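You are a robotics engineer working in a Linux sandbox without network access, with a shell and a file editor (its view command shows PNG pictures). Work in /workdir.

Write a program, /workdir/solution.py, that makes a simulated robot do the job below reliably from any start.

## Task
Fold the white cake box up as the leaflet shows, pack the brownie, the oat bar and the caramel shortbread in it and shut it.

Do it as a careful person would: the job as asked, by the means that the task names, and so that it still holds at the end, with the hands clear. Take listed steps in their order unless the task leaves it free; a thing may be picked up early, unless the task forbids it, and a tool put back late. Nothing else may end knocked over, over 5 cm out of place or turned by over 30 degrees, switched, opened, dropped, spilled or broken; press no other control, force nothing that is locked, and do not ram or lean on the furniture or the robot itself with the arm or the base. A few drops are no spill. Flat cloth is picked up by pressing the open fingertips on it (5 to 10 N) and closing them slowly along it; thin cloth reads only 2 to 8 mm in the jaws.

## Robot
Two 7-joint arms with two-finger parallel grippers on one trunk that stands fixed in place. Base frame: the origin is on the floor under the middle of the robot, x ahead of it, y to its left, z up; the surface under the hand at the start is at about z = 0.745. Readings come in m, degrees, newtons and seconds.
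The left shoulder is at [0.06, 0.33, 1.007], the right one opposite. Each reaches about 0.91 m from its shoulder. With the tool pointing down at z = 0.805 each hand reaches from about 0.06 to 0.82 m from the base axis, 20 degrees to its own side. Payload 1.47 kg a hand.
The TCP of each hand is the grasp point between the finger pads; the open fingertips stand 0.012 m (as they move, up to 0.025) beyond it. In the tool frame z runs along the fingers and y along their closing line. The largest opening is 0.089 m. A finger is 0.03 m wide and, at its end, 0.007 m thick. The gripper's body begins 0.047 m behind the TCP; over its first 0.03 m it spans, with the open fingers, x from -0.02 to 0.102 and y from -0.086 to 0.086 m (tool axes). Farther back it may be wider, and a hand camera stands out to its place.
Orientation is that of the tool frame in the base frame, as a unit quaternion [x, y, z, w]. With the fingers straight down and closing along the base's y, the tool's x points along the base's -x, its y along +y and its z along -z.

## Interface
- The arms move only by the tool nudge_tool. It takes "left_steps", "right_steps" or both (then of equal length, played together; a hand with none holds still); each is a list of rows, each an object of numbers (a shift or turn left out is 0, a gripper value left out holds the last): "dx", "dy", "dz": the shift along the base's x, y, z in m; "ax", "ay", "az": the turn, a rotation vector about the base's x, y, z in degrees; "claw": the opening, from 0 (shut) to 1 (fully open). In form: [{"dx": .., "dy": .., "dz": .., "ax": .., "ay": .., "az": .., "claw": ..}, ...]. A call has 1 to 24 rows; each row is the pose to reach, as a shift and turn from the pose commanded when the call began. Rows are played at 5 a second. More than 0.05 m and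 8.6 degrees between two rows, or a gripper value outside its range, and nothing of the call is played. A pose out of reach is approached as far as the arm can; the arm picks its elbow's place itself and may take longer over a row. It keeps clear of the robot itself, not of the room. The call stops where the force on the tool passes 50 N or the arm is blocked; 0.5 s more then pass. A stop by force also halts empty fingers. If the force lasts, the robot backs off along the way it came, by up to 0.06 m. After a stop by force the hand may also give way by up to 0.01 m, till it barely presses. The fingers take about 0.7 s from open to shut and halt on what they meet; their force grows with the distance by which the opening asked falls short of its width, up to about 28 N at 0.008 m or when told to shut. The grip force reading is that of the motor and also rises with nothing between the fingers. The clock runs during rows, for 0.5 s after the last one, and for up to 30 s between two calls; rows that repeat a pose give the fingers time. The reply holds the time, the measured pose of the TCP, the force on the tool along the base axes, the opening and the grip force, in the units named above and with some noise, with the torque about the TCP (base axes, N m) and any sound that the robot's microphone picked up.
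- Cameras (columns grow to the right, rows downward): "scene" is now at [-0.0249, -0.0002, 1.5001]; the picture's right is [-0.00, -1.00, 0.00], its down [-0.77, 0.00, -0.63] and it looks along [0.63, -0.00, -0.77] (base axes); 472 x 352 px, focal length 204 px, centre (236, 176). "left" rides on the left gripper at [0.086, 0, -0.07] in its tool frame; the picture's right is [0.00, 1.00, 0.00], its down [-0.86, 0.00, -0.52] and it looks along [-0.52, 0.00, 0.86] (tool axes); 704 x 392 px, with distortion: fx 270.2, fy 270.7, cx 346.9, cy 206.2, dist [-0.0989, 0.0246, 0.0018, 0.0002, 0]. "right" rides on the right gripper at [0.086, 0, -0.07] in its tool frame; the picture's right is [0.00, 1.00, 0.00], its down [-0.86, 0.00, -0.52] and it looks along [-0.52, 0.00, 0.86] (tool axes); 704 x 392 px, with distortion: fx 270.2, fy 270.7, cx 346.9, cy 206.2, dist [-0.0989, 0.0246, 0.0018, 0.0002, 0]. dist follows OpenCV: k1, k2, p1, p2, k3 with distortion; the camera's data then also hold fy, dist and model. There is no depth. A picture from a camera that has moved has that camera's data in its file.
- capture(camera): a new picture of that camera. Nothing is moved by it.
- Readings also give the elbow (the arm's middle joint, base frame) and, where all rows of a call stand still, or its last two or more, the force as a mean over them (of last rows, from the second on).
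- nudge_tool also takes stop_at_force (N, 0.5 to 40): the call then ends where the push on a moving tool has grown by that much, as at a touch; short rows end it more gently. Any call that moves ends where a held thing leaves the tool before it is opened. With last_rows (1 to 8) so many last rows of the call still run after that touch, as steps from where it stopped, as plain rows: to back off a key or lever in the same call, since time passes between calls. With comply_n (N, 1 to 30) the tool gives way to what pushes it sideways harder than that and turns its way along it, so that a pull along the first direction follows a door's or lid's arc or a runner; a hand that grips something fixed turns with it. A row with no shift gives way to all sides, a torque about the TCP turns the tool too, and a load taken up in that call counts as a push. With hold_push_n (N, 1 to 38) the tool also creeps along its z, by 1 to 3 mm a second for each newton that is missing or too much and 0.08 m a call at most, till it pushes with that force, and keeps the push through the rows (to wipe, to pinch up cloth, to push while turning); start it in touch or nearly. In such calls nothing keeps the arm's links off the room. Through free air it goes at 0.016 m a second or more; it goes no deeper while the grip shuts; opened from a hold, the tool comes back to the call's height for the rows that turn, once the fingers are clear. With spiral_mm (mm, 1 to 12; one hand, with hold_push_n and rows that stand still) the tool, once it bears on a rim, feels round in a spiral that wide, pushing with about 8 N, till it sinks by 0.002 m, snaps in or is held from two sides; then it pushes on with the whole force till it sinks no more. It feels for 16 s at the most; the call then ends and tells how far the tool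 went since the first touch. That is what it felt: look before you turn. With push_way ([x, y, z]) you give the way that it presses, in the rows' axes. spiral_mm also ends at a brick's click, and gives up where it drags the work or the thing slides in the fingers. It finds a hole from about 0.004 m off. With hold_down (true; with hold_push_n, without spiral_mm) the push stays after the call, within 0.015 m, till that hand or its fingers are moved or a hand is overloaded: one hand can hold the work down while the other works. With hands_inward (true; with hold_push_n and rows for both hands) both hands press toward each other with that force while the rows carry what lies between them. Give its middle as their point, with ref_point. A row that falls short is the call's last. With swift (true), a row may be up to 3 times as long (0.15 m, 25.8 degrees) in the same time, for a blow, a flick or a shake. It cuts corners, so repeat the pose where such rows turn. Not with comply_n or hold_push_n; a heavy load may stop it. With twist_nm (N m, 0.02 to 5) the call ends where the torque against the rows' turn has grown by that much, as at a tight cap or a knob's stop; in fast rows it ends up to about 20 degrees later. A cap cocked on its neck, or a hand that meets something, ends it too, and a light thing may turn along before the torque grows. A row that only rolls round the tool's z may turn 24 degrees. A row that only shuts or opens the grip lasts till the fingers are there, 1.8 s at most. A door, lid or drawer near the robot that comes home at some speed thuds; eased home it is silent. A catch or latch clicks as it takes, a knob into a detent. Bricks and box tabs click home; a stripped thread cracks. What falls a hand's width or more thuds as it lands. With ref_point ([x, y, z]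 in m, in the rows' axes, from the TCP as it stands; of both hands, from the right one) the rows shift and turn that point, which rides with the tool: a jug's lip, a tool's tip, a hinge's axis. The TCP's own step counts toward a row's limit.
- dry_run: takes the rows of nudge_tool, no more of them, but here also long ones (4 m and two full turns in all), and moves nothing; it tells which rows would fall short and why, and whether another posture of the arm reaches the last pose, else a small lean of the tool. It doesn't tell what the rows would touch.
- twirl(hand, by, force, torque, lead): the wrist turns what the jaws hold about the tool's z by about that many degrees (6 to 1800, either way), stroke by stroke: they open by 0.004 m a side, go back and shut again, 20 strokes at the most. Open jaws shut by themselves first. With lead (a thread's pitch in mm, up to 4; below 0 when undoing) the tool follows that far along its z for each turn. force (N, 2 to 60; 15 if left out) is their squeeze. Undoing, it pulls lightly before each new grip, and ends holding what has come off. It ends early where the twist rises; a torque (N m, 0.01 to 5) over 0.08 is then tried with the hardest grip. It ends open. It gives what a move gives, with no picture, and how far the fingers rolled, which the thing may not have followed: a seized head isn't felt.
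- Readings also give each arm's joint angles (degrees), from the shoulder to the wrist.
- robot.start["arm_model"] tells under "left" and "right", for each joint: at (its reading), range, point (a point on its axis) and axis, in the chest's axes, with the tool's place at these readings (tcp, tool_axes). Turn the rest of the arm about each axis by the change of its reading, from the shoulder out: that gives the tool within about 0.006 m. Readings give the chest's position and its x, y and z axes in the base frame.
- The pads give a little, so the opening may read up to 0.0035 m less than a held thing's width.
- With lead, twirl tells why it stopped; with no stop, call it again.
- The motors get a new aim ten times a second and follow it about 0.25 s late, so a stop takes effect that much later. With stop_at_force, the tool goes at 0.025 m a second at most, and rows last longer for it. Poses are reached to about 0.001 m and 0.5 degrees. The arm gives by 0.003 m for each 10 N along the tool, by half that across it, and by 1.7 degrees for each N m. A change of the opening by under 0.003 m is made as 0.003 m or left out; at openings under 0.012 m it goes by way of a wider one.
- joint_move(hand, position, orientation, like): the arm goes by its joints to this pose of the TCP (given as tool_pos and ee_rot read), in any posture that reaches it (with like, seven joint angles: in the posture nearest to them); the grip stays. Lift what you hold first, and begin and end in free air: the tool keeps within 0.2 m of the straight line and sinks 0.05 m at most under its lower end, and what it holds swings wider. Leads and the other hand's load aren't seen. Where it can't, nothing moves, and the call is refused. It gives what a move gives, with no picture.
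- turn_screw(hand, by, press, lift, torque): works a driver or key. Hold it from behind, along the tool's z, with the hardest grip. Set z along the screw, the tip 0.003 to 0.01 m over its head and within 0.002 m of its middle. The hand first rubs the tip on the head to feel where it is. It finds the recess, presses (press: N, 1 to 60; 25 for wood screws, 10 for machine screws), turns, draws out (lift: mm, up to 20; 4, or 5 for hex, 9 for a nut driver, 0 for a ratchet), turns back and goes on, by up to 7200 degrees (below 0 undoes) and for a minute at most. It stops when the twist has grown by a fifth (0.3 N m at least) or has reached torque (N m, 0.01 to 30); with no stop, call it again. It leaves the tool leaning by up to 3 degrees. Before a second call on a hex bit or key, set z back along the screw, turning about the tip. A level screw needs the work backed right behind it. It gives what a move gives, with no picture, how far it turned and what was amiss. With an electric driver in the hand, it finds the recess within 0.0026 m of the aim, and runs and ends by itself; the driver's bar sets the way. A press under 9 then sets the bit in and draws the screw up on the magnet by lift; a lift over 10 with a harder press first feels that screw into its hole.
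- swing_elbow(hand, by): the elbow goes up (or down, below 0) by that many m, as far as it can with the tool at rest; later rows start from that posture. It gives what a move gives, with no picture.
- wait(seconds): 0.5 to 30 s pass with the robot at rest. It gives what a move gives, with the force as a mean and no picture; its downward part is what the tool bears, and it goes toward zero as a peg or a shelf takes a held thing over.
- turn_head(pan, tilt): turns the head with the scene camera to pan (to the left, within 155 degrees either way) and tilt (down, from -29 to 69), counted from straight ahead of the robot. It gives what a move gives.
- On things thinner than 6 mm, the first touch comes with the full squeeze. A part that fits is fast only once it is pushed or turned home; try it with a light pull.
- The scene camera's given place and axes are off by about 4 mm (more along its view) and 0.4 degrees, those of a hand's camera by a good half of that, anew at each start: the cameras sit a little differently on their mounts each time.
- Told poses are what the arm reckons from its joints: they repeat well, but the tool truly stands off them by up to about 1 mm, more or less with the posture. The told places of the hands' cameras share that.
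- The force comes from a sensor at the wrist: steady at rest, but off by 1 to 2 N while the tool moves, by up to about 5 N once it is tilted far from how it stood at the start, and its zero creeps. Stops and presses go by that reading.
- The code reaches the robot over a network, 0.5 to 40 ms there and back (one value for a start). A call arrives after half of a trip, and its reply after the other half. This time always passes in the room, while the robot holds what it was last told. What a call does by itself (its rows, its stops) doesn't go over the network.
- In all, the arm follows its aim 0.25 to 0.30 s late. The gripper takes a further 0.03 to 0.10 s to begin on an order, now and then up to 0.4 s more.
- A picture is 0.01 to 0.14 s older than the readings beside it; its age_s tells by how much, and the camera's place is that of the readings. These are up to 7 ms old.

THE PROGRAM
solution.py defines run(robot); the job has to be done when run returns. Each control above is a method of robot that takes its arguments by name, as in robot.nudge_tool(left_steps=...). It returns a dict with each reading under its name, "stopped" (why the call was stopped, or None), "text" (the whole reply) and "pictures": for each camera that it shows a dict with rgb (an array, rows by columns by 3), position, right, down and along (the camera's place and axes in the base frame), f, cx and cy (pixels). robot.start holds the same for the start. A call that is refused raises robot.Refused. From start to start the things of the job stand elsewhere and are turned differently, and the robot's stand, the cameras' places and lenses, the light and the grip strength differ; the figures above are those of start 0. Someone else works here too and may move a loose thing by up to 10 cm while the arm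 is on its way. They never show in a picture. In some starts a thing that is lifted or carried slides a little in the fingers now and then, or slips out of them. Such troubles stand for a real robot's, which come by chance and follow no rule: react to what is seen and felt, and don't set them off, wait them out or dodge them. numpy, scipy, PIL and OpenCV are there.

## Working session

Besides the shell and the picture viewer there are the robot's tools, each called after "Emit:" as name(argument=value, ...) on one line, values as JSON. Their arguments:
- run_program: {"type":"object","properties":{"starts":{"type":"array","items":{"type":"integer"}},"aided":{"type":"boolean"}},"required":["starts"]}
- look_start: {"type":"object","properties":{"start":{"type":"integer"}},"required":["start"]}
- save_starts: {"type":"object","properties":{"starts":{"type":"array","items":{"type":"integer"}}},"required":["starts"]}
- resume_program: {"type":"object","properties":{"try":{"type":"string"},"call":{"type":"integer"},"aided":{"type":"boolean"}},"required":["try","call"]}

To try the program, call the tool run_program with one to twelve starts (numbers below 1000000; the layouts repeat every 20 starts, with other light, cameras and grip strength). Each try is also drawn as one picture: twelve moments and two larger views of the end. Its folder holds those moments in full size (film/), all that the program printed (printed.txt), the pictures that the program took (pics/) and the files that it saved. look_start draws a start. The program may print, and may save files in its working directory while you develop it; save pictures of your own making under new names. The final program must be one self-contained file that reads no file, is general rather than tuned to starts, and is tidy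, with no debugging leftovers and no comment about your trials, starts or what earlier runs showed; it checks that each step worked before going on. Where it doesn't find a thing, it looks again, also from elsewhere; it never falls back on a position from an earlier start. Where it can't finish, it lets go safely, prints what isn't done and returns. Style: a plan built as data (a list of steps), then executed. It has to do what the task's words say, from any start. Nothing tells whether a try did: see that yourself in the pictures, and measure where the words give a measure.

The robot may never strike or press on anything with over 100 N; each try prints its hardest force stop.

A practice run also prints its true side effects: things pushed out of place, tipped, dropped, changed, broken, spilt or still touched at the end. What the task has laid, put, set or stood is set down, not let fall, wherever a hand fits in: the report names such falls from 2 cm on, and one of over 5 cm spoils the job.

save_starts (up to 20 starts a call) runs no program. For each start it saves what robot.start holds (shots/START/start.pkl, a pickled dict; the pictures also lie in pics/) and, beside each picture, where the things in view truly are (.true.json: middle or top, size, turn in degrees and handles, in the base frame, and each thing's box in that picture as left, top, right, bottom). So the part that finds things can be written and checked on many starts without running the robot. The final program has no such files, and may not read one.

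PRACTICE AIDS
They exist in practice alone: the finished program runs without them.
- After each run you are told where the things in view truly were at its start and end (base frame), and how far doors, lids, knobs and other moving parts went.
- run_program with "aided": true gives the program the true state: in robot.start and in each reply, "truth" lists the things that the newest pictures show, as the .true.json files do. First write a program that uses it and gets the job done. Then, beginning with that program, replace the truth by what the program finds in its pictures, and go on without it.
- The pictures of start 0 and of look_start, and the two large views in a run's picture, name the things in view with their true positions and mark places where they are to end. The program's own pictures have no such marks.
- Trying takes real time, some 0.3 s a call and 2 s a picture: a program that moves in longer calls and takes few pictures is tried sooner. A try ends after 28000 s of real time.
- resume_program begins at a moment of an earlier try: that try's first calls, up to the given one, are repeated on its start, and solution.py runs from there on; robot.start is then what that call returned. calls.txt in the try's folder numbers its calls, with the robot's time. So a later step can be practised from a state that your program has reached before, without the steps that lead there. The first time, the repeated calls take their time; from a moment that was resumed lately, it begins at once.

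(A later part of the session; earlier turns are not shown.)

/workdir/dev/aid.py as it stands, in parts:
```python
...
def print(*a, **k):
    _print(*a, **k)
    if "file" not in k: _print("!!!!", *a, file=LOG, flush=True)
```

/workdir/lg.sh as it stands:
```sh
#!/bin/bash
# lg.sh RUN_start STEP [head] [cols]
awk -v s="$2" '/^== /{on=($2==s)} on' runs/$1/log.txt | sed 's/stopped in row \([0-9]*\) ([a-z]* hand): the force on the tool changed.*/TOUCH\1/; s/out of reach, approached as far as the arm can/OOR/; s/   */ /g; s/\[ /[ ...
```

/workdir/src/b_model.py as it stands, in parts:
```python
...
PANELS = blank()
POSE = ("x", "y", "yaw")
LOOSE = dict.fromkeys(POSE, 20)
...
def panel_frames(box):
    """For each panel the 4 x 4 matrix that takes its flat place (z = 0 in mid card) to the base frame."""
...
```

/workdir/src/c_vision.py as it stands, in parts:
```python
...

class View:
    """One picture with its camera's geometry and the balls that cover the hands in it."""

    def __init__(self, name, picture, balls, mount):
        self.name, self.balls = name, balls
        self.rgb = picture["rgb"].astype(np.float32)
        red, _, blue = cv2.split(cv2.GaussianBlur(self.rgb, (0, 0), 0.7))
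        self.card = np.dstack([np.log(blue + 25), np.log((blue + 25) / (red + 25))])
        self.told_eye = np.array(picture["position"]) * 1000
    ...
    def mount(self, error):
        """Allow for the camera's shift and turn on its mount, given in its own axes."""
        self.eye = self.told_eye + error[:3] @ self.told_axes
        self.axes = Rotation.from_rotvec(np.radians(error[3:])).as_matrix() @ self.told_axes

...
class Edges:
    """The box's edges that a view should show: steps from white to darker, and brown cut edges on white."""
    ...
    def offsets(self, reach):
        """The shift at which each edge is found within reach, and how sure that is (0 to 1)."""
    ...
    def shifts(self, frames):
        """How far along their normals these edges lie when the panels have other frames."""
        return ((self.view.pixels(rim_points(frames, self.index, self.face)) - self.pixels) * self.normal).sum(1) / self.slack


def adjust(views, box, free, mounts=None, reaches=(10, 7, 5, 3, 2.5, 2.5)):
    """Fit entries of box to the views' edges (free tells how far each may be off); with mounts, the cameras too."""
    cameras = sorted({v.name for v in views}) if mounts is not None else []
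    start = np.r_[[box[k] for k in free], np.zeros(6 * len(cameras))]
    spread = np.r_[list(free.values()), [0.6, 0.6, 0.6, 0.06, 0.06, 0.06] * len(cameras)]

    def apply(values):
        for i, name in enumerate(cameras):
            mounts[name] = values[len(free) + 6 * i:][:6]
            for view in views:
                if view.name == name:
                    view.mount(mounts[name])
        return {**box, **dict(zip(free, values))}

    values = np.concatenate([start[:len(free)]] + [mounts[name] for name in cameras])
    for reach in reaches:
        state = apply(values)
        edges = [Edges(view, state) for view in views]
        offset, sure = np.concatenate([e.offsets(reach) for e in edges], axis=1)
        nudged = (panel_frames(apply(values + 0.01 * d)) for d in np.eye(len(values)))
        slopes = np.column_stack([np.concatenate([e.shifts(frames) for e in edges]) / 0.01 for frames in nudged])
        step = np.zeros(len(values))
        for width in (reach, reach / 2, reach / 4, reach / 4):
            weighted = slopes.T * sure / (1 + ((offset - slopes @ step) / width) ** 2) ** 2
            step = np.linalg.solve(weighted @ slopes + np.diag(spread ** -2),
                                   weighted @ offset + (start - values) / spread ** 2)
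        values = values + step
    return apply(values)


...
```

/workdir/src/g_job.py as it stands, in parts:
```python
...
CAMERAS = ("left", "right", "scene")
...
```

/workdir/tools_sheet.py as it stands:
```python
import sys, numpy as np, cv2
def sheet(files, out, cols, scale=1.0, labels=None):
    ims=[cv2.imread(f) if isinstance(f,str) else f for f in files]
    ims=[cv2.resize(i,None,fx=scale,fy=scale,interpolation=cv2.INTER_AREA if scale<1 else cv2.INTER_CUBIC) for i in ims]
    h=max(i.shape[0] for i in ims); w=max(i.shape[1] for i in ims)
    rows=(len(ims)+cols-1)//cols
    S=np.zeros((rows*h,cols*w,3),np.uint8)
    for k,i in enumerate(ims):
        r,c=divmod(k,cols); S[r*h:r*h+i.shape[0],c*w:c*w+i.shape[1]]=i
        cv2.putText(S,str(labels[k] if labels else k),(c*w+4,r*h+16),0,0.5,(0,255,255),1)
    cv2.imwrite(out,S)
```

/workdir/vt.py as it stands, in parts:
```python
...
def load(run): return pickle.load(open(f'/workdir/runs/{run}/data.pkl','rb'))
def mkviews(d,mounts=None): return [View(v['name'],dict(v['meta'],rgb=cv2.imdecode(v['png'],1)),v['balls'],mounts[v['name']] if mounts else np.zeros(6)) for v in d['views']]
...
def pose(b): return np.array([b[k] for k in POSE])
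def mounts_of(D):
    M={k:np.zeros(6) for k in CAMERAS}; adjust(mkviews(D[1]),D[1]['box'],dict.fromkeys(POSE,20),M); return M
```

Emit:
run_program(starts=[46,50,54,40], aided=true)

```text
start 46: the program ran to its end; ended at 413 s after 275 calls; force stops 0; side effects: none; picture: runs/064_start46/film.png
truly, at the start (base frame, m): white cake box middle [0.463, 0.082, 0.746], turned 8.0 degrees; brownie middle [0.655, -0.241, 0.765], turned -70.0 degrees; white cake box inside top [0.463, 0.084, 0.748], turned 8.0 degrees; oat bar middle [0.742, -0.217, 0.764], turned -77.0 degrees; caramel shortbread middle [0.828, -0.193, 0.764], turned -72.0 degrees; white cake box back wall middle [0.447, 0.198, 0.746], turned to -0.0 degrees (shut 90.0, open 0.0); white cake box left back ear middle [0.336, 0.182, 0.746], turned to 0.0 degrees (shut 90.0, open 0.0); white cake box left side middle [0.352, 0.067, 0.746], turned to 0.0 degrees (shut 90.0, open 0.0); white cake box inner wall middle [0.487, -0.091, 0.746], turned to 0.0 degrees (shut 90.0, open 0.0); white cake box right back ear middle [0.558, 0.213, 0.746], turned to 0.0 degrees (shut 90.0, open 0.0); white cake box right side middle [0.574, 0.098, 0.746], turned to 0.0 degrees (shut 90.0, open 0.0); white cake box wall top middle [0.483, -0.063, 0.746], turned to -0.0 degrees (shut 90.0, open 0.0); white cake box lid middle [0.431, 0.309, 0.746], turned to 0.0 degrees (shut 90.0, open 0.0); white cake box front wall middle [0.479, -0.034, 0.746], turned to -0.0 degrees (shut 90.0, open 0.0); white cake box left front ear middle [0.368, -0.05, 0.746], turned to -0.0 degrees (shut 90.0, open 0.0); white cake box left lid wing middle [0.33, 0.298, 0.746], turned to 0.0 degrees (shut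 90.0, open 0.0)
truly, at the end (base frame, m): white cake box middle [0.405, 0.156, 0.746], turned -2.0 degrees; brownie middle [0.655, -0.241, 0.765], turned -70.0 degrees; white cake box inside top [0.405, 0.158, 0.748], turned -2.0 degrees; oat bar middle [0.742, -0.217, 0.764], turned -77.0 degrees; caramel shortbread middle [0.828, -0.193, 0.764], turned -72.0 degrees; white cake box back wall middle [0.408, 0.274, 0.747], turned to 0.0 degrees (shut 90.0, open 0.0); white cake box left back ear middle [0.302, 0.269, 0.771], turned to -39.8 degrees (shut 90.0, open 0.0); white cake box right back ear middle [0.513, 0.265, 0.771], turned to -37.2 degrees (shut 90.0, open 0.0); white cake box left side middle [0.317, 0.159, 0.772], turned to 86.9 degrees (shut 90.0, open 0.0); white cake box right side middle [0.493, 0.154, 0.772], turned to 86.5 degrees (shut 90.0, open 0.0); white cake box lid middle [0.411, 0.386, 0.747], turned to -0.0 degrees (shut 90.0, open 0.0); white cake box inner wall middle [0.4, -0.013, 0.767], turned to 27.5 degrees (shut 90.0, open 0.0); white cake box left lid wing middle [0.309, 0.392, 0.747], turned to 0.1 degrees (shut 90.0, open 0.0); white cake box right lid wing middle [0.513, 0.386, 0.747], turned to 0.1 degrees (shut 90.0, open 0.0); white cake box left front ear middle [0.344, 0.067, 0.774], turned to 84.2 degrees (shut 90.0, open 0.0); white cake box wall top middle [0.401, 0.011, 0.752], turned to 1.2 degrees (shut 90.0, open 0.0)
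truly, parts that move: white cake box back wall turns from 90 (shut) to 0 (open) degrees: -0 at the start, -0 to 0.3 on the way, 0 at the end; white cake box left back ear turns from 90 (shut) to 0 (open) degrees: 0 at the start, -78.6 to 0.1 on the way, -39.8 at the end; white cake box left side turns from 90 (shut) to 0 (open) degrees: 0 at the start, 0 to 161.3 on the way, 86.9 at the end; white cake box inner wall turns from 90 (shut) to 0 (open) degrees: 0 at the start, 0 to 60.4 on the way, 27.5 at the end; white cake box right back ear turns from 90 (shut) to 0 (open) degrees: 0 at the start, -76.6 to 0.1 on the way, -37.2 at the end; white cake box right side turns from 90 (shut) to 0 (open) degrees: 0 at the start, 0 to 160.7 on the way, 86.5 at the end; white cake box wall top turns from 90 (shut) to 0 (open) degrees: -0 at the start, -0.6 to 12.3 on the way, 1.2 at the end; white cake box lid turns from 90 (shut) to 0 (open) degrees: 0 at the start, -0.4 to 0 on the way, -0 at the end
raise the front wall: the front wall stands at 1 degrees
raise the front wall: the flap slips off the fingers
raise the front wall: the flap slips off the fingers
FAILED 6 raise the front wall

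start 50: the program ran to its end; ended at 777 s after 456 calls; force stops 0; side effects: none; picture: runs/064_start50/film.png
truly, at the start (base frame, m): white cake box middle [0.496, -0.081, 0.746], turned 4.0 degrees; brownie middle [0.832, -0.34, 0.765], turned 86.0 degrees; white cake box inside top [0.495, -0.079, 0.748], turned 4.0 degrees; oat bar middle [0.743, -0.327, 0.764], turned 79.0 degrees; caramel shortbread middle [0.653, -0.314, 0.764], turned 84.0 degrees; white cake box inner wall middle [0.508, -0.255, 0.746], turned to 0.0 degrees (shut 90.0, open 0.0); white cake box wall top middle [0.506, -0.227, 0.746], turned to -0.0 degrees (shut 90.0, open 0.0); white cake box left back ear middle [0.376, 0.028, 0.746], turned to 0.0 degrees (shut 90.0, open 0.0); white cake box left front ear middle [0.392, -0.206, 0.746], turned to -0.0 degrees (shut 90.0, open 0.0); white cake box front wall middle [0.504, -0.198, 0.746], turned to -0.0 degrees (shut 90.0, open 0.0); white cake box back wall middle [0.488, 0.036, 0.746], turned to -0.0 degrees (shut 90.0, open 0.0); white cake box left lid wing middle [0.378, 0.144, 0.746], turned to 0.0 degrees (shut 90.0, open 0.0); white cake box left side middle [0.384, -0.089, 0.746], turned to 0.0 degrees (shut 90.0, open 0.0); white cake box lid middle [0.48, 0.148, 0.746], turned to 0.0 degrees (shut 90.0, open 0.0); white cake box right front ear middle [0.615, -0.19, 0.746], turned to -0.0 degrees (shut 90.0, open 0.0); serving slate middle [0.743, -0.327, 0.749], turned 82.0 degrees
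truly, at the end (base frame, m): white cake box middle [0.489, 0.16, 0.746], turned 0.0 degrees; white cake box wall top middle [0.488, 0.072, 0.798], turned to 77.9 degrees (shut 90.0, open 0.0); white cake box front wall middle [0.488, 0.068, 0.772], turned to 89.6 degrees (shut 90.0, open 0.0); white cake box lid flap middle [0.488, 0.079, 0.775], turned to 88.1 degrees (shut 90.0, open 0.0); white cake box inner wall middle [0.488, 0.075, 0.774], turned to 101.1 degrees (shut 90.0, open 0.0); white cake box back wall middle [0.489, 0.252, 0.772], turned to 88.6 degrees (shut 90.0, open 0.0); white cake box right front ear middle [0.546, 0.071, 0.772], turned to 89.6 degrees (shut 90.0, open 0.0); white cake box right back ear middle [0.547, 0.248, 0.772], turned to 89.5 degrees (shut 90.0, open 0.0); white cake box lid middle [0.489, 0.166, 0.797], turned to 91.8 degrees (shut 90.0, open 0.0); white cake box right lid wing middle [0.57, 0.163, 0.777], turned to 90.6 degrees (shut 90.0, open 0.0); white cake box left lid wing middle [0.407, 0.163, 0.777], turned to 90.5 degrees (shut 90.0, open 0.0); white cake box right side middle [0.575, 0.16, 0.772], turned to 89.3 degrees (shut 90.0, open 0.0); white cake box left side middle [0.402, 0.16, 0.772], turned to 89.3 degrees (shut 90.0, open 0.0); cake box leaflet middle [0.827, 0.136, 0.878], turned -84.0 degrees
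truly, parts that move: white cake box inner wall turns from 90 (shut) to 0 (open) degrees: 0 at the start, 0 to 116 on the way, 101.1 at the end; white cake box wall top turns from 90 (shut) to 0 (open) degrees: -0 at the start, -0 to 80 on the way, 77.9 at the end; white cake box left back ear turns from 90 (shut) to 0 (open) degrees: 0 at the start, -78.5 to 156.9 on the way, 90 at the end; white cake box left front ear turns from 90 (shut) to 0 (open) degrees: -0 at the start, -78.6 to 155.7 on the way, 89.6 at the end; white cake box front wall turns from 90 (shut) to 0 (open) degrees: -0 at the start, -0.1 to 90.6 on the way, 89.6 at the end; white cake box back wall turns from 90 (shut) to 0 (open) degrees: -0 at the start, -0.5 to 90.5 on the way, 88.6 at the end; white cake box left lid wing turns from 90 (shut) to 0 (open) degrees: 0 at the start, 0 to 172 on the way, 90.5 at the end; white cake box left side turns from 90 (shut) to 0 (open) degrees: 0 at the start, 0 to 161.2 on the way, 89.3 at the end
END None

start 54: the program ran to its end; ended at 748 s after 456 calls; force stops 0; side effects: none; picture: runs/064_start54/film.png
truly, at the start (base frame, m): white cake box middle [0.442, 0.145, 0.746], turned 1.0 degrees; brownie middle [0.635, -0.179, 0.765], turned -31.0 degrees; white cake box inside top [0.442, 0.147, 0.748], turned 1.0 degrees; oat bar middle [0.687, -0.105, 0.764], turned -38.0 degrees; caramel shortbread middle [0.738, -0.031, 0.764], turned -33.0 degrees; white cake box back wall middle [0.439, 0.262, 0.746], turned to -0.0 degrees (shut 90.0, open 0.0); white cake box inner wall middle [0.447, -0.029, 0.746], turned to 0.0 degrees (shut 90.0, open 0.0); white cake box wall top middle [0.446, -0.001, 0.746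], turned to -0.0 degrees (shut 90.0, open 0.0); white cake box left back ear middle [0.327, 0.259, 0.746], turned to 0.0 degrees (shut 90.0, open 0.0); white cake box right back ear middle [0.551, 0.265, 0.746], turned to 0.0 degrees (shut 90.0, open 0.0); white cake box front wall middle [0.445, 0.028, 0.746], turned to -0.0 degrees (shut 90.0, open 0.0); white cake box lid middle [0.436, 0.374, 0.746], turned to 0.0 degrees (shut 90.0, open 0.0); white cake box left side middle [0.33, 0.142, 0.746], turned to -0.0 degrees (shut 90.0, open 0.0); white cake box right side middle [0.554, 0.148, 0.746], turned to 0.0 degrees (shut 90.0, open 0.0); white cake box left front ear middle [0.333, 0.025, 0.746], turned to -0.0 degrees (shut 90.0, open 0.0); white cake box left lid wing middle [0.334, 0.375, 0.746], turned to 0.0 degrees (shut 90.0, open 0.0)
truly, at the end (base frame, m): white cake box middle [0.477, 0.148, 0.746], turned 2.0 degrees; white cake box wall top middle [0.48, 0.059, 0.798], turned to 80.5 degrees (shut 90.0, open 0.0); white cake box lid flap middle [0.479, 0.067, 0.777], turned to 87.5 degrees (shut 90.0, open 0.0); white cake box back wall middle [0.473, 0.24, 0.772], turned to 87.5 degrees (shut 90.0, open 0.0); white cake box front wall middle [0.48, 0.056, 0.772], turned to 89.5 degrees (shut 90.0, open 0.0); white cake box inner wall middle [0.48, 0.063, 0.773], turned to 98.6 degrees (shut 90.0, open 0.0); white cake box right front ear middle [0.537, 0.061, 0.772], turned to 89.6 degrees (shut 90.0, open 0.0); white cake box right back ear middle [0.532, 0.238, 0.772], turned to 89.7 degrees (shut 90.0, open 0.0); white cake box lid middle [0.476, 0.155, 0.798], turned to 92.1 degrees (shut 90.0, open 0.0); white cake box left lid wing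 middle [0.395, 0.148, 0.778], turned to 90.3 degrees (shut 90.0, open 0.0); white cake box right lid wing middle [0.558, 0.154, 0.778], turned to 91.1 degrees (shut 90.0, open 0.0); white cake box left side middle [0.39, 0.145, 0.772], turned to 89.2 degrees (shut 90.0, open 0.0); white cake box right side middle [0.563, 0.151, 0.772], turned to 89.2 degrees (shut 90.0, open 0.0); serving slate middle [0.687, -0.105, 0.749], turned -35.0 degrees; cake box leaflet middle [0.804, 0.383, 0.878], turned -92.0 degrees
truly, parts that move: white cake box back wall turns from 90 (shut) to 0 (open) degrees: -0 at the start, -0.8 to 90.5 on the way, 87.5 at the end; white cake box inner wall turns from 90 (shut) to 0 (open) degrees: 0 at the start, 0 to 125.3 on the way, 98.6 at the end; white cake box wall top turns from 90 (shut) to 0 (open) degrees: -0 at the start, -0 to 82.6 on the way, 80.5 at the end; white cake box left back ear turns from 90 (shut) to 0 (open) degrees: 0 at the start, -78.6 to 157 on the way, 90 at the end; white cake box right back ear turns from 90 (shut) to 0 (open) degrees: 0 at the start, -77 to 90 on the way, 89.7 at the end; white cake box front wall turns from 90 (shut) to 0 (open) degrees: -0 at the start, -0.1 to 90.6 on the way, 89.5 at the end; white cake box lid turns from 90 (shut) to 0 (open) degrees: 0 at the start, -0.3 to 92.1 on the way, 92.1 at the end; white cake box left side turns from 90 (shut) to 0 (open) degrees: -0 at the start, -0 to 161.3 on the way, 89.2 at the end
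END None

start 40: the program ran to its end; ended at 789 s after 490 calls; force stops 0; side effects: none; picture: runs/064_start40/film.png
truly, at the start (base frame, m): white cake box middle [0.584, 0.096, 0.746], turned 20.0 degrees; brownie middle [0.57, -0.277, 0.765], turned -58.0 degrees; white cake box inside top [0.583, 0.098, 0.748], turned 20.0 degrees; oat bar middle [0.65, -0.235, 0.764], turned -65.0 degrees; caramel shortbread middle [0.73, -0.193, 0.764], turned -60.0 degrees; white cake box left back ear middle [0.439, 0.168, 0.746], turned to 0.0 degrees (shut 90.0, open 0.0); white cake box left side middle [0.478, 0.058, 0.746], turned to 0.0 degrees (shut 90.0, open 0.0); white cake box back wall middle [0.544, 0.206, 0.746], turned to -0.0 degrees (shut 90.0, open 0.0); white cake box left lid wing middle [0.409, 0.28, 0.746], turned to 0.0 degrees (shut 90.0, open 0.0); white cake box lid middle [0.506, 0.312, 0.746], turned to 0.0 degrees (shut 90.0, open 0.0); white cake box left front ear middle [0.518, -0.053, 0.746], turned to -0.0 degrees (shut 90.0, open 0.0); white cake box right back ear middle [0.649, 0.244, 0.746], turned to 0.0 degrees (shut 90.0, open 0.0); white cake box front wall middle [0.624, -0.014, 0.746], turned to -0.0 degrees (shut 90.0, open 0.0); white cake box right side middle [0.689, 0.134, 0.746], turned to 0.0 degrees (shut 90.0, open 0.0); white cake box right lid wing middle [0.601, 0.349, 0.746], turned to 0.0 degrees (shut 90.0, open 0.0); white cake box lid flap middle [0.469, 0.413, 0.746], turned to 0.0 degrees (shut 90.0, open 0.0)
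truly, at the end (base frame, m): white cake box middle [0.48, 0.147, 0.746], turned 1.0 degrees; white cake box wall top middle [0.482, 0.058, 0.798], turned to 79.1 degrees (shut 90.0, open 0.0); white cake box front wall middle [0.482, 0.055, 0.772], turned to 89.6 degrees (shut 90.0, open 0.0); white cake box inner wall middle [0.482, 0.062, 0.774], turned to 100.0 degrees (shut 90.0, open 0.0); white cake box lid flap middle [0.482, 0.067, 0.775], turned to 87.3 degrees (shut 90.0, open 0.0); white cake box back wall middle [0.478, 0.239, 0.772], turned to 88.0 degrees (shut 90.0, open 0.0); white cake box right front ear middle [0.54, 0.06, 0.772], turned to 89.6 degrees (shut 90.0, open 0.0); white cake box right back ear middle [0.536, 0.237, 0.772], turned to 89.5 degrees (shut 90.0, open 0.0); white cake box lid middle [0.48, 0.154, 0.797], turned to 92.5 degrees (shut 90.0, open 0.0); white cake box left lid wing middle [0.398, 0.148, 0.777], turned to 90.3 degrees (shut 90.0, open 0.0); white cake box right lid wing middle [0.562, 0.153, 0.777], turned to 91.1 degrees (shut 90.0, open 0.0); white cake box left side middle [0.393, 0.145, 0.772], turned to 89.3 degrees (shut 90.0, open 0.0); white cake box right side middle [0.567, 0.149, 0.772], turned to 89.3 degrees (shut 90.0, open 0.0); serving slate middle [0.65, -0.235, 0.749], turned -62.0 degrees; cake box leaflet middle [0.878, 0.213, 0.878], turned -77.0 degrees
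truly, parts that move: white cake box left back ear turns from 90 (shut) to 0 (open) degrees: 0 at the start, -78.6 to 157.1 on the way, 90 at the end; white cake box left side turns from 90 (shut) to 0 (open) degrees: 0 at the start, -2.4 to 161.3 on the way, 89.3 at the end; white cake box back wall turns from 90 (shut) to 0 (open) degrees: -0 at the start, -0.8 to 90.5 on the way, 88 at the end; white cake box left lid wing turns from 90 (shut) to 0 (open) degrees: 0 at the start, -0.2 to 172 on the way, 90.3 at the end; white cake box lid turns from 90 (shut) to 0 (open) degrees: 0 at the start, -0.4 to 92.5 on the way, 92.5 at the end; white cake box left front ear turns from 90 (shut) to 0 (open) degrees: -0 at the start, -78.7 to 156.9 on the way, 89.6 at the end; white cake box right back ear turns from 90 (shut) to 0 (open) degrees: 0 at the start, -76.5 to 90.1 on the way, 89.5 at the end; white cake box front wall turns from 90 (shut) to 0 (open) degrees: -0 at the start, -0.1 to 90.6 on the way, 89.6 at the end
pack the brownie: the brownie meets something on its way
pack the oat bar: the oat bar has slipped out of the fingers
END None
```

```bash
cd /workdir && ./lg.sh 064_start46 6 40 150; echo; ./lg.sh 064_start54 10 20 150
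```

```text
== 6 raise the front wall (after call 137)
 138 240s L [0.3 59.2 7.6] F[-1.6 3. 26.7] j7=61 fFE=85 |[-1 0 1] t0
 139 241s L [0.3 59.2 7.6] F[1. 3. 23.3] j7=61 |[-1 0 1] t0
 look [413. 155.1 -1.5] err [0.8 -1.1 -0.2] 0.89 0.2s
 143 244s R [-0.1 -220.8 109.9] F[-0.2 -0.3 0.3] j7=127 |[-1 1 1] t0
 look [413.6 154.5 -1.3] err [1.3 -1.7 0. ] 0.87 0.3s
 147 246s R [0. -221. 19.6] F[-0.2 -0.4 0.3] j7=125 |[-2 1 1] t0
 148 247s R [0.8 -220.8 5. ] F[-0.2 -0.3 0.3] j7=124 |[-2 1 1] t0
 149 249s R [1.4 -214.9 0.2] F[-0.2 -4.7 7.2] j7=125 |[-2 1 1] t0
 150 251s L [-0.2 59.7 7.6] F[0.9 10.6 21. ] j7=62 R [2. -212.3 0.1] F[-1.5 -8.9 11.3] j7=126 |[-2 1 1] t0
 151 252s R [2.1 -212.2 0. ] F[0. -10.7 8.5] j7=126 |[-2 1 1] t0
 152 253s R [2. -212.3 0. ] F[1.4 -11.3 4.6] j7=126 |[-2 1 1] t0
 153 254s R [2. -212.3 0. ] F[1.3 -12.9 4.9] j7=126 |[-2 1 1] t0
 154 257s R [1.5 -178.5 48.6] F[-0.3 -5. 5.4] j7=130 IW=60 WT=12 |[-2 1 1] t0
 155 260s L [-0.6 59.2 7.6] F[0.8 3.2 23.3] j7=61 R [0.6 -220.4 42.5] F[-0.2 -0.5 0. ] j7=125 IW=27 WT=-0 |[-2 1 1] t0
 156 263s R [0.5 -210.2 1.6] F[-0.5 -0.7 0.1] j7=125 |[-2 1 1] t0
 157 267s R [-0.2 -97.4 90.5] F[-0.3 -0.6 0.1] j7=137 FW=2 |[-2 1 1] t0
 158 269s R [-0.4 -61.9 61.1] F[-0.3 -0.6 0.5] j7=139 |[-2 1 1] t0
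 159 273s R [0.2 -161.6 130.7] F[-0.5 -0.3 -0.2] j7=132 |[-2 1 1] t0
 look [413.1 153.8 -1.3] err [1.3 -2. -0.1] 0.88 FW=1.5-0.3 WT=-0.6+8.6 IW=27.1-5.8 4.2s
!!!! raise the front wall: the front wall stands at 1 degrees
 look [413.1 153.6 -1.3] err [1.3 -2.1 -0. ] 0.88 0.3s
 166 278s R [0.3 -221. 109.4] F[0. 0. 0.3] j7=126 |[-1 2 1] t0
 look [413.1 153. -1.3] err [1.3 -2.5 0.1] 0.89 0.2s
 170 280s R [0.5 -221.5 19.7] F[-0.6 -0.5 0.1] j7=124 |[-1 3 1] t0
 171 281s R [-0. -221.7 4.4] F[-0.7 -0.8 -0.1] j7=123 |[-1 3 1] t0
 172 283s R [1.5 -214.4 0. ] F[-0.8 -4.6 7.2] j7=124 |[-1 3 1] t0
 173 284s L [-0.1 60. 7.6] F[1.1 8.2 21.2] j7=62 R [2. -210.4 0.1] F[-1.1 -6. 10.1] j7=125 |[-1 2 1] t0
 174 286s R [1.5 -206.1 -0.1] F[-0.8 -6. 7.9] j7=125 |[-1 2 1] t0
 175 288s R [1.4 -205.3 0.3] F[0.4 -9.7 5.5] j7=125 IW=30 FW=-0 |[-1 2 1] t0
 176 289s R [0.2 -199.7 0.3] F[-0.5 -4.2 2.4] j7=125 IW=38 WT=3 |[-1 2 1] t0
 177 290s R [0.1 -194.4 1.8] F[-0.2 -6.8 3.9] j7=126 IW=45 WT=5 |[-1 2 1] t0
 178 294s R [0. -176.4 30.7] F[0.6 -2.2 -0.3] j7=128 IW=49 WT=8 FW=15 |[-1 1 1] t0
 179 296s L [-0.5 58.9 7.5] F[-0.3 -0.2 23.8] j7=61 R [-0.3 -220.2 24.7] F[-0.2 -0.4 0.2] j7=124 IW=28 WT=1 FW=4 |[-1 1 1] t0
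 180 297s R [0.5 -221. 70. ] F[0. -0.6 -0.1] j7=125 |[-1 1 1] t0
 look [412.8 158. -1.3] err [1.2 3.7 0.2] 0.87 0.2s
 184 298s R [-0.2 -220.9 19.5] F[-0.3 -0.8 0.1] j7=124 |[-1 -4 1] t0
 185 299s R [0.1 -221.1 4.5] F[-0.2 -0.6 0.3] j7=124 |[-1 -4 1] t0
 186 302s R [2.1 -214.7 0.2] F[-0.3 -4.4 6.5] j7=125 |[-1 -4 1] t0
 187 303s L [-0.1 53.9 7.5] F[0.1 5.1 21.8] j7=62 R [2.3 -211.1 0.2] F[-0.1 -5.8 9.5] j7=125 |[-1 -4 1] t0

== 10 fold the far back ear in (after call 238)
 look [475.1 150.9 1.5] err [-0.5 0.4 -0. ] 0.88 0.3s
 242 405s L [110.1 129.8 104.5] F[-1.5 0. -0.3] w80.3/0 j7=-106 |[1 0 1] t0
 243 408s L [107.3 129.6 35.2] F[-2.5 1.1 1.4] w2.9/25 j7=-105 |[1 0 1] t0
 244 414s L [46.2 105.5 36.8] F[0. 0.1 -1.2] w2.9/26 j7=-14 |[1 0 1] t0
 245 419s L [70.2 45.5 36.1] F[-8. 4.4 2.1] w3.1/25 j7=80 |[1 -1 2] t0
 246 422s L [42.7 90.9 36.8] F[-0.3 0.8 -0.9] w3.1/25 j7=6 |[2 -1 1] t0
 247 426s L [42.6 90.8 36.9] F[-1.1 1. -1. ] w3.1/25 j7=7 |[2 -1 1] t0
 248 431s L [42.6 91.1 36.9] F[-0.6 2. -0.7] w3.1/25 j7=7 |[2 0 1] t0
 249 435s L [42.5 91. 36.9] F[-1.2 1.5 -0.7] w3.1/25 j7=7 |[2 0 1] t0
 250 438s L [44.3 90.6 111.3] F[-1.1 0.1 -0.4] w23.7/0 j7=8 |[2 0 1] t0
 look [476.5 151. 1.7] err [-0.2 0.4 0.2] 0.90 fBE=85.7+0.5 0.4s
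```

```bash
cd /workdir && ./lg.sh 064_start40 16 70 190 | grep -v "look \["
```

```text
== 16 pack the brownie (after call 331)
 332 591s R [2.8 24.1 132.3] F[-0.3 0.5 0.7] w0.0/18 j7=36 |[1 0 1] t0
 333 594s R [118.8 -353.1 229.2] F[-0.1 0.7 -0.5] w88.7/0 j7=24 |[1 0 1] t0
 cake brownie [571. -275. 753. 32.] true [570. -277. 753. -58. 0.] True
 338 596s R [83.3 -427. 88.7] F[-0.5 0.4 -0.6] w71.6/0 j7=-22 |[1 0 1] t0
 cake brownie [567. -278. 745. 33.] true [570. -277. 753. -58. 0.] True
 340 598s R [78.6 -430.3 41.9] F[-0.3 0.3 -0.7] w71.6/0 j7=-23 |[1 0 1] t0
 341 600s R [78.9 -429.6 10. ] F[0. 0.3 -0.6] w71.6/0 j7=-22 |[1 0 1] t0
 342 601s R [79. -429.8 8.3] F[-0.6 0. 1.9] w58.9/1 j7=-22 |[1 0 1] t0
 343 603s R [79.5 -429.2 8.6] F[-1.6 1.3 5.3] w48.4/4 j7=-22 |[1 0 1] t0
 344 605s R [79. -429.7 38.8] F[-0.6 0.2 -1.5] w48.1/3 j7=-23 |[1 0 1] t0
 345 609s R [-38.8 -159.6 73.8] F[-0.5 0.3 -1.4] w48.1/3 j7=43 |[1 0 1] t0
 349 612s R [-38.7 26.1 73.6] F[-0.2 0. -0.7] w48.1/4 j7=60 |[1 0 1] t0
 350 614s R [-38.8 26. 39.7] F[-0.4 0.3 -1.5] w47.6/2 j7=60 |[1 0 1] t0 stopped in row 3 (right hand): the held thing left the tool; the commanded pose is now the measured one
 351 615s R [-38.5 25.9 99.8] F[-0.4 0.2 -0.9] w48.1/2 j7=59 |[1 0 1] t0
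 352 620s R [77.3 -430.2 75.8] F[-0.1 0.4 -1.3] w48.1/3 j7=-24 |[1 0 1] t0
 353 622s R [76.9 -430.5 37.9] F[-0.5 0.6 -1.1] w48.1/3 j7=-23 |[1 0 1] t0
 354 624s R [78.5 -430.1 8.5] F[-1. 0.1 4.5] w48.4/5 j7=-22 |[1 0 1] t0
 355 626s R [78.2 -430.2 10.9] F[-0.3 0.4 -0.7] w62.1/0 j7=-22 |[1 0 1] t0
 356 627s R [76.9 -430. 38.8] F[-0.3 0.5 -1. ] w62.1/0 j7=-23 |[1 0 1] t0
 357 628s R [76.3 -429.7 100.8] F[-0.3 0.2 -1.3] w71.3/0 j7=-24 |[1 0 1] t0
 cake brownie [566. -278. 745. 34.] true [569. -277. 753. -57. 0.] True
!!!! pack the brownie: the brownie meets something on its way
 359 630s R [76.6 -429.6 106.9] F[-0.2 0.2 -1.1] w88.7/0 j7=-24 |[1 0 1] t0
 360 633s R [77.6 -430.5 226.5] F[-0.4 0.4 -1.1] w88.7/0 j7=-26 |[1 0 1] t0
 364 634s R [78.6 -430.5 226.4] F[-0.1 0. -1.1] w88.7/0 j7=-26 |[1 0 1] t0
 365 636s R [117.5 -353.1 228.5] F[-0.3 0.9 -1.4] w88.7/0 j7=24 |[1 0 1] t0
 cake brownie [568. -277. 745. 35.] true [569. -277. 753. -57. 0.] True
 370 638s R [79.8 -429.3 81.3] F[-0.2 0.1 -0.9] w71.3/0 j7=-25 |[1 0 1] t0
 cake brownie [568. -276. 753. 33.] true [569. -277. 753. -57. 0.] True
 372 640s R [78.9 -427.9 51.2] F[-0.3 0.4 -1. ] w71.3/0 j7=-22 |[1 0 1] t0
 373 642s R [78.9 -428.2 18.9] F[-0.2 -0.1 -0.7] w71.3/0 j7=-21 |[1 0 1] t0
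 374 643s R [78.9 -428.3 16. ] F[-0.4 0.1 -0.6] w59.2/0 j7=-21 |[1 0 1] t0
 375 645s R [79.2 -428.5 15. ] F[-0.4 0.2 0. ] w49.3/2 j7=-21 |[1 0 1] t0
 376 646s R [79.2 -428.4 47.5] F[-0.5 0.2 -1.6] w49.3/2 j7=-22 |[1 0 1] t0
 377 650s R [-40.5 -160.8 74.5] F[-0.1 0.2 -1.5] w49.3/2 j7=44 |[1 0 1] t0
 381 654s R [-40.3 25.2 75.1] F[-0.2 0.2 -1.5] w49.3/2 j7=59 |[1 0 1] t0
 382 655s R [-40.2 25.2 41.6] F[-0.2 0.2 -1.4] w49.3/2 j7=60 |[1 0 1] t0
 383 657s R [-40.2 25.6 9.8] F[0.4 0.6 0.2] w49.3/2 j7=61 |[1 0 1] t0
 384 659s R [-40.5 25.5 11.7] F[-0.3 0.6 -0.9] w62.3/0 j7=61 |[1 0 1] t0
 385 660s R [-40.8 25.2 42.3] F[-0.3 0.3 -1. ] w62.3/0 j7=61 |[1 0 1] t0
 386 661s R [-40.8 25.2 103.7] F[-0.2 0.3 -1.1] w71.3/0 j7=60 |[1 0 1] t0
 cake brownie [441.1 174.9 748. 3. ] true [440. 174. 748. -89. 0.] True
```

```bash
cd /workdir && ./lg.sh 064_start40 17 24 190 | grep -v "look \["; grep -h "cake " runs/064_start5*/log.txt | cut -c1-130 | sed 's/  */ /g'
```

```text
== 17 pack the oat bar (after call 390)
 391 663s R [-41.3 26.2 136.6] F[-0.1 0.4 -1.1] w71.3/0 j7=59 |[1 0 1] t0
 392 666s R [116.4 -353.3 228.3] F[-0.5 1.1 -1.4] w88.7/0 j7=24 |[1 0 1] t0
 cake oat bar [651. -233. 753. 114.] true [650. -235. 753. -65. 0.] True
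 397 669s R [162.9 -386.6 87.8] F[0. 0.6 -0.7] w61.2/0 j7=74 |[1 0 1] t0
 cake oat bar [653. -237. 753. 115.] true [650. -235. 753. -65. 0.] True
 399 671s R [164.4 -390.5 50.1] F[0.1 0.7 -0.8] w61.2/0 j7=73 |[1 0 1] t0
 400 673s R [164.9 -391.3 18.2] F[-0.2 0.4 -0.8] w61.2/0 j7=73 |[1 0 1] t0
 401 674s R [164.9 -391.3 16.1] F[0.2 0.4 -0.9] w49.3/0 j7=73 |[1 0 1] t0
 402 676s R [164.9 -391.3 15.6] F[0. 0.4 -0.2] w44.1/3 j7=73 |[1 0 1] t0
 403 678s R [164.6 -391.2 48.1] F[0.1 0.5 -1. ] w42.0/0 j7=73 |[1 0 1] t0 stopped in row 5 (right hand): the held thing left the tool; the commanded pose is now the measured one
!!!! pack the oat bar: the oat bar has slipped out of the fingers
 404 680s R [164.5 -391.3 51.4] F[0. 0.5 -0.9] w62.1/0 j7=73 |[1 0 1] t0
 405 683s R [164.3 -391.3 171.9] F[-0.4 0.4 -1. ] w62.1/0 j7=73 |[1 0 1] t0
 409 684s R [164.1 -391.4 171.6] F[-0.3 0.2 -1. ] w62.1/0 j7=73 |[1 0 1] t0
 410 686s R [119.3 -352. 227.4] F[0.1 0.7 -1.2] w86.4/0 j7=24 |[1 0 1] t0
 cake oat bar [653. -232. 753. 115.] true [652. -234. 753. -65. 0.] True
 415 689s R [166.4 -385.4 88. ] F[-0.2 0.4 -0.5] w60.9/0 j7=73 |[1 0 1] t0
 cake oat bar [655. -236. 753. 115.] true [652. -234. 753. -65. 0.] True
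 417 690s R [167.6 -389.4 48.9] F[0.1 0.1 -1. ] w60.9/0 j7=72 |[1 0 1] t0
 418 692s R [167.1 -389.6 17. ] F[0. 0.4 -0.8] w60.9/0 j7=72 |[1 0 1] t0
 cake brownie [ 833. -340. 753. 86.] true [ 832. -340. 753. 86. 0.] True
 cake brownie [ 831. -339. 753. 87.] true [ 832. -340. 753. 86. 0.] True
 cake brownie [449.8 189.6 748. 0. ] true [450. 189. 748. 90. 0.] True
 cake oat bar [ 741. -327. 753. 79.] true [ 743. -327. 753. 79. 0.] True
 cake oat bar [ 742. -325. 753. 78.] true [ 743. -327. 753. 79. 0.] True
 cake oat bar [507.4 133.2 748. 0. ] true [506. 132. 748. 0. 0.] True
 cake caramel shortbread [ 652. -313. 753. 84.] true [ 653. -314. 753. 84. 0.] True
 cake caramel shortbread [ 653. -313. 753. 83.] true [ 653. -314. 753. 84. 0.] True
 cake caramel shortbread [519.1 199.2 748. 91. ] true [520. 200. 748. 90. 0.] True
 cake brownie [ 636. -179. 753. 60.] true [ 635. -179. 753. -31. 0.] True
 cake brownie [ 635. -179. 753. 59.] true [ 635. -179. 753. -31. 0.] True
 cake brownie [437.7 174.7 748. 2. ] true [437. 175. 748. 2. 0.] True
 cake oat bar [ 687. -106. 753. 142.] true [ 687. -105. 753. -38. 0.] True
 cake oat bar [ 687. -106. 753. 141.] true [ 687. -105. 753. -38. 0.] True
 cake oat bar [496.3 120. 748. 0. ] true [495. 121. 748. 2. 0.] True
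 cake caramel shortbread [738. -32. 753. 147.] true [738. -31. 753. -33. 0.] True
 cake caramel shortbread [739. -32. 753. 147.] true [738. -31. 753. -33. 0.] True
 cake caramel shortbread [508.6 188.2 748. 92. ] true [507. 188. 748. 92. 0.] True
```

```bash
cd /workdir && cat > t2.py <<'E'
from vt import *
import collections
for r in ('064_start46','064_start50','064_start54','064_start40'):
    D=load(r); print(r,{k:v.round(1).tolist() for k,v in D[2]['mounts'].items()})
    last=None
    for i,d in enumerate(D):
        if d['kind']=='look' and d['step']!=last and d['step'][:8] in ('fold the','raise th','lift the') and ('front' in d['step'] or 'lift' in d['step'] or 'near side' in d['step']):
            last=d['step']; d=D[i+1]; V=mkviews(d,d['mounts'])
            print('  ',i+1,d['step'][5:22],pose(d['found'])-pose(d['box']),*[f"{v.name[0]}{pose(adjust([v],d['box'],dict.fromkeys(POSE,3),reaches=(4,3,2.5)))-pose(d['box'])}" for v in V])
E
python3 t2.py
```

```text
064_start46 {'left': [1.7, 1.1, 2.6, 0.1, -0.1, -0.2], 'right': [2.0, -2.5, -1.2, -0.1, -0.2, 0.0], 'scene': [0.6, 1.1, -0.2, 0.2, -0.1, 0.0]}
   8 the near side up [ 1.7 -1.7 -0. ] l[-2.2  0.4  1.4] r[ 1.7 -1.9  0. ] s[ 0.7 -0.6 -0.1]
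   11 the near front ea [ 0.6 -1.1 -0.1] l[ 1.1 -2.6  0.4] r[ 0.1 -1.  -0. ] s[ 0.7 -0.9  0.1]
   14 the far front ear [ 0.9 -0.8 -0.1] l[ 1.6 -2.9  0.4] r[ 0.9  0.5 -0.2] s[ 1.  -1.1  0.1]
   16  the front wall [ 1.3 -1.7  0. ] l[ 1.3 -2.3  0.1] r[1.4 1.3 0.1] s[ 1.1 -1.2  0.2]
064_start50 {'left': [-0.3, 1.6, 4.1, 0.1, 0.0, 0.1], 'right': [-0.5, 0.2, 2.4, -0.0, 0.1, -0.0], 'scene': [0.3, 1.0, 0.3, 0.2, -0.0, 0.0]}
   9 the near side up [-0.4  0.5 -0.1] l[-4.8  0.   2.2] r[-0.6  0.  -0.1] s[-0.5  1.9 -0.2]
   12 the near front ea [ 0.   1.5 -0. ] l[-0.5 -1.5  0.4] r[-0.5  1.   0.1] s[ 0.3  2.1 -0.2]
   15 the far front ear [ 1.1  1.3 -0.5] l[-0.5 -1.3  0.2] r[ 0.6  0.8 -0.2] s[ 1.   2.1 -0. ]
   17  the front wall [-0.5  1.7 -0.1] l[-0.5 -1.3  0.3] r[-0.4 -1.4 -0.1] s[0.9 2.1 0. ]
   28 the lid [ 0.8 -0.8  0.3] l[-0.5 -0.9  0.1] r[ 0.8 -1.1  0.4] s[ 1.3  2.  -0. ]
064_start54 {'left': [1.7, -1.2, 2.7, 0.0, -0.1, -0.2], 'right': [-0.6, -1.3, -1.7, -0.1, -0.1, 0.2], 'scene': [0.2, -0.8, 0.5, -0.1, -0.1, 0.0]}
   9 the near side up [ 0.3 -0.2 -0.1] l[-2.8  0.1  1.3] r[ 0.4 -0.6 -0.1] s[-1.  -0.  -0.2]
   12 the near front ea [ 0.6 -1.9  0. ] l[-0.6 -0.9 -0.7] r[ 0.2 -1.7  0.1] s[-1.  -0.3 -0.1]
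   15 the far front ear [ 0.4 -0.8 -0.3] l[-1.4  0.2 -1.4] r[ 0.3 -0.6 -0.3] s[-1.1 -0.3 -0.3]
   17  the front wall [-0.3 -0.6 -0.3] l[-1.9  0.3 -1.4] r[-0.6  1.9 -0.1] s[-1.  -0.2 -0.2]
   29 the lid [ 0.2 -1.3  0.1] l[ 0.2 -1.3  0.1] r[ 0.5 -2.5 -0. ] s[-0.2 -0.8 -0. ]
064_start40 {'left': [1.4, 1.6, 3.1, 0.1, -0.2, -0.1], 'right': [1.0, 1.2, -1.0, 0.1, 0.0, 0.1], 'scene': [0.2, -0.2, 0.1, -0.0, -0.0, -0.0]}
   9 the near side up [-0.7 -2.   0. ] l[-2.5  0.4  1.6] r[-0.8 -3.   0. ] s[-1.5  0.1  0.4]
   12 the near front ea [0.1 0.5 0.1] l[-1.7 -1.1 -0.1] r[-0.1  0.5  0.1] s[-1.2 -0.2  0.4]
   15 the far front ear [-0.3  0.4  0. ] l[-1.6 -0.9 -0.3] r[ 0.6  1.3 -0.4] s[-1.2 -0.8  0.3]
   17  the front wall [-0.3 -0.1  0.4] l[-1.6 -0.7 -0.2] r[ 0.8 -0.7  0.1] s[-1.1 -0.3  0.3]
   27 the lid [ 0.1 -1.4  0.2] l[-0.4 -1.5  0.1] r[ 1.1 -1.3 -0.2] s[-0.9 -0.8  0.4]
```

```bash
cd /workdir && cat > cal.py <<'E'
from vt import *
def oracle(D):
    M={k:D[2]['mounts'][k].copy() for k in CAMERAS}; L=[d for d in D if d['kind']=='look' and not d['step'].startswith(('shut','pack'))][::2]+[D[1]]
    VV=[(v,d['box']) for d in L for v in mkviews(d,M)]
    for c in CAMERAS:
        for reach in (4,2.5,2.5):
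            J=[];O=[];S=[]
            for v,b in VV:
                if v.name!=c: continue
                v.mount(M[c]); e=Edges(v,b); o,s=e.offsets(reach); F=panel_frames(b); cols=[]
                for dd in np.eye(6): v.mount(M[c]+.01*dd); cols.append(e.shifts(F)/.01)
                J.append(np.array(cols).T); O.append(o); S.append(s)
            J,O,S=map(np.concatenate,(J,O,S)); st=np.zeros(6)
            for w in (2,1,.7,.7):
                W=J.T*S/(1+((O-J@st)/w)**2)**2; st=np.linalg.solve(W@J+np.eye(6)*.5,W@O)
            M[c]=M[c]+st
    return M
def errs(D,M):
    E=[]
    for d in D:
        if d['kind']=='look' and not d['step'].startswith(('shut','pack','slide')):
            b=adjust(mkviews(d,M),d['box'],{**{n:.5 for n in PANELS if abs(d['box'][n])>3},**LOOSE},reaches=(4,2.5,2.5)); E.append(pose(b)-pose(d['box']))
    E=np.array(E); return 'mean %s sd %s max %s'%(E.mean(0),E.std(0),np.abs(E).max(0))
RUNS=('064_start46','064_start50','064_start54','064_start40','061_start17','061_start8')
if __name__=='__main__':
    O={}
    for r in RUNS:
        D=load(r)
        if r<'063': D[2]['mounts']=mounts_of(D)
        M=O[r]=oracle(D); print(r,*[f"{k[0]}{v[:3]}{v[3:].round(2).tolist()}" for k,v in M.items()]); print('   oracle',errs(D,M)); print('   survey',errs(D,D[2]['mounts']))
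    pickle.dump(O,open('/tmp/oracle.pkl','wb'))
E
python3 cal.py
```

```text
064_start46 l[1.6 0.5 2.8][0.2, 0.08, -0.29] r[ 3.4 -2.6 -1.7][-0.06, -0.11, 0.14] s[ 5.5 -6.8 -3.7][0.73, 0.16, -0.15]
   oracle mean [ 0.2 -0.8  0. ] sd [0.5 0.5 0.1] max [1.7 1.8 0.2]
   survey mean [ 0.9 -1.5  0. ] sd [0.4 0.6 0.1] max [1.7 2.3 0.2]
064_start50 l[0.5 1.7 4.8][0.01, -0.01, 0.02] r[-0.8  0.7  2.8][-0.15, 0.1, -0.05] s[-0.2 -3.6  3.9][0.48, -0.07, 0.25]
   oracle mean [-0.1 -0.2 -0. ] sd [0.3 0.4 0.1] max [0.7 0.9 0.3]
   survey mean [-0.   0.5  0.1] sd [0.5 0.8 0.2] max [1.1 1.8 0.4]
064_start54 l[ 1.6 -2.8  2.4][0.23, -0.1, -0.2] r[-3.1 -0.6 -2.9][-0.21, -0.36, 0.12] s[-2.6 -4.6  1.5][0.04, -0.13, 0.21]
   oracle mean [ 0.3 -0.2  0. ] sd [0.3 0.4 0.1] max [0.9 1.  0.3]
   survey mean [-0.1 -0.9 -0. ] sd [0.4 0.6 0.1] max [1.2 2.  0.3]
064_start40 l[1.9 1.4 3.6][0.05, -0.13, -0.22] r[ 1.5  2.1 -2.3][-0.05, -0.01, 0.04] s[-2.2 -7.6  0.3][0.45, -0.21, -0.3]
   oracle mean [0.1 0.  0. ] sd [0.3 0.5 0.1] max [0.7 1.2 0.2]
   survey mean [-0.2  0.1  0.2] sd [0.6 0.7 0.2] max [1.3 2.1 0.6]
061_start17 l[-1.1 -0.5 -2.1][-0.12, -0.23, 0.05] r[0.4 0.  2.9][-0.1, 0.17, -0.2] s[-1.4 -4.7  2.7][0.28, 0.17, -0.15]
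   oracle mean [ 0.1 -0.2 -0. ] sd [0.4 0.4 0.1] max [1.  1.4 0.2]
   survey mean [ 0.3 -0.6 -0. ] sd [0.5 0.5 0.1] max [1.3 1.6 0.2]
061_start8 l[ 0.8  0.8 -2.6][-0.13, -0.13, -0.0] r[-1.8  1.5 -1.5][-0.18, -0.05, -0.23] s[-3.6 -7.4  1.3][0.4, -0.23, 0.1]
   oracle mean [ 0.4 -0.2  0. ] sd [0.5 0.6 0.1] max [1.9 1.2 0.2]
   survey mean [ 0.2 -0.5  0.1] sd [0.6 0.6 0.1] max [2.1 1.6 0.3]
```

```bash
cd /workdir && python3 - <<'E'
s=open('src/c_vision.py').read()
s=s.replace("spread = np.r_[list(free.values()), [0.6, 0.6, 0.6, 0.06, 0.06, 0.06] * len(cameras)]","spread = np.concatenate([list(free.values())] + [np.repeat(MOUNT_PLAY[name], 3) for name in cameras])")
s=s.replace("class View:",'MOUNT_PLAY = {"left": (0.6, 0.06), "right": (0.6, 0.06), "scene": (1.2, 0.12)}\n\n\nclass View:')
open('src/c_vision.py','w').write(s)
E
cat > t2.py <<'E'
import vt,cal
from cal import *
from multiprocessing import Pool
def job(a):
    r,(h,s)=a; vt.MOUNT_PLAY.update(left=h,right=h,scene=s); D=load(r); M=mounts_of(D); E=[]
    for d in [d for d in D if d['kind']=='look' and not d['step'].startswith(('shut','pack','slide'))][::2]:
        b=adjust(mkviews(d,M),d['box'],{**{n:.5 for n in PANELS if abs(d['box'][n])>3},**LOOSE},reaches=(4,2.5)); E.append(pose(b)-pose(d['box']))
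    return np.array(E)
with Pool(2) as P:
  for pr in [((.6,.06),(.6,.06)),((.6,.06),(1.5,.15)),((1.2,.1),(3,.3)),((2,.15),(5,.4)),((1.2,.04),(3,.3))]:
    E=P.map(job,[(r,pr) for r in RUNS]); A=np.concatenate(E); print(pr,np.sqrt((A**2).mean(0)).round(2).tolist(),np.abs(A).max(0),[e.mean(0)[1].round(1).item() for e in E])
E
OMP_NUM_THREADS=1 python3 t2.py
```

```text
multiprocessing.pool.RemoteTraceback: 
"""
Traceback (most recent call last):
  File "/workdir/t2.py", line 7, in job
    b=adjust(mkviews(d,M),d['box'],{**{n:.5 for n in PANELS if abs(d['box'][n])>3},**LOOSE},reaches=(4,2.5)); E.append(pose(b)-pose(d['box']))
  File "/workdir/src/c_vision.py", line 151, in adjust
    step = np.linalg.solve(weighted @ slopes + np.diag(spread ** -2),
                                                       ~~~~~~~^^~~~
ValueError: Integers to negative integer powers are not allowed.
"""

The above exception was the direct cause of the following exception:

Traceback (most recent call last):
  File "/workdir/t2.py", line 11, in <module>
    E=P.map(job,[(r,pr) for r in RUNS]); A=np.concatenate(E); print(pr,np.sqrt((A**2).mean(0)).round(2).tolist(),np.abs(A).max(0),[e.mean(0)[1].round(1).item() for e in E])
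ValueError: Integers to negative integer powers are not allowed.
```

```bash
cd /workdir && sed -i 's/np.diag(spread \*\* -2)/np.diag(1 \/ spread ** 2)/' src/c_vision.py && OMP_NUM_THREADS=1 python3 t2.py
```

```text
((0.6, 0.06), (0.6, 0.06)) [0.62, 0.99, 0.17] [1.8 2.1 0.6] [-1.4, 0.4, -0.9, 0.1, -0.6, -0.4]
((0.6, 0.06), (1.5, 0.15)) [0.6, 1.01, 0.16] [2.  2.3 0.5] [-1.5, 0.3, -0.9, -0.0, -0.5, -0.6]
((1.2, 0.1), (3, 0.3)) [0.59, 1.03, 0.14] [1.8 2.8 0.4] [-1.7, -0.0, -0.9, -0.1, -0.5, -0.6]
((2, 0.15), (5, 0.4)) [0.6, 1.07, 0.14] [1.8 2.9 0.4] [-1.8, -0.2, -0.9, -0.1, -0.6, -0.6]
((1.2, 0.04), (3, 0.3)) [0.58, 1.05, 0.15] [1.9 2.8 0.5] [-1.8, 0.0, -1.0, -0.1, -0.4, -0.5]
```

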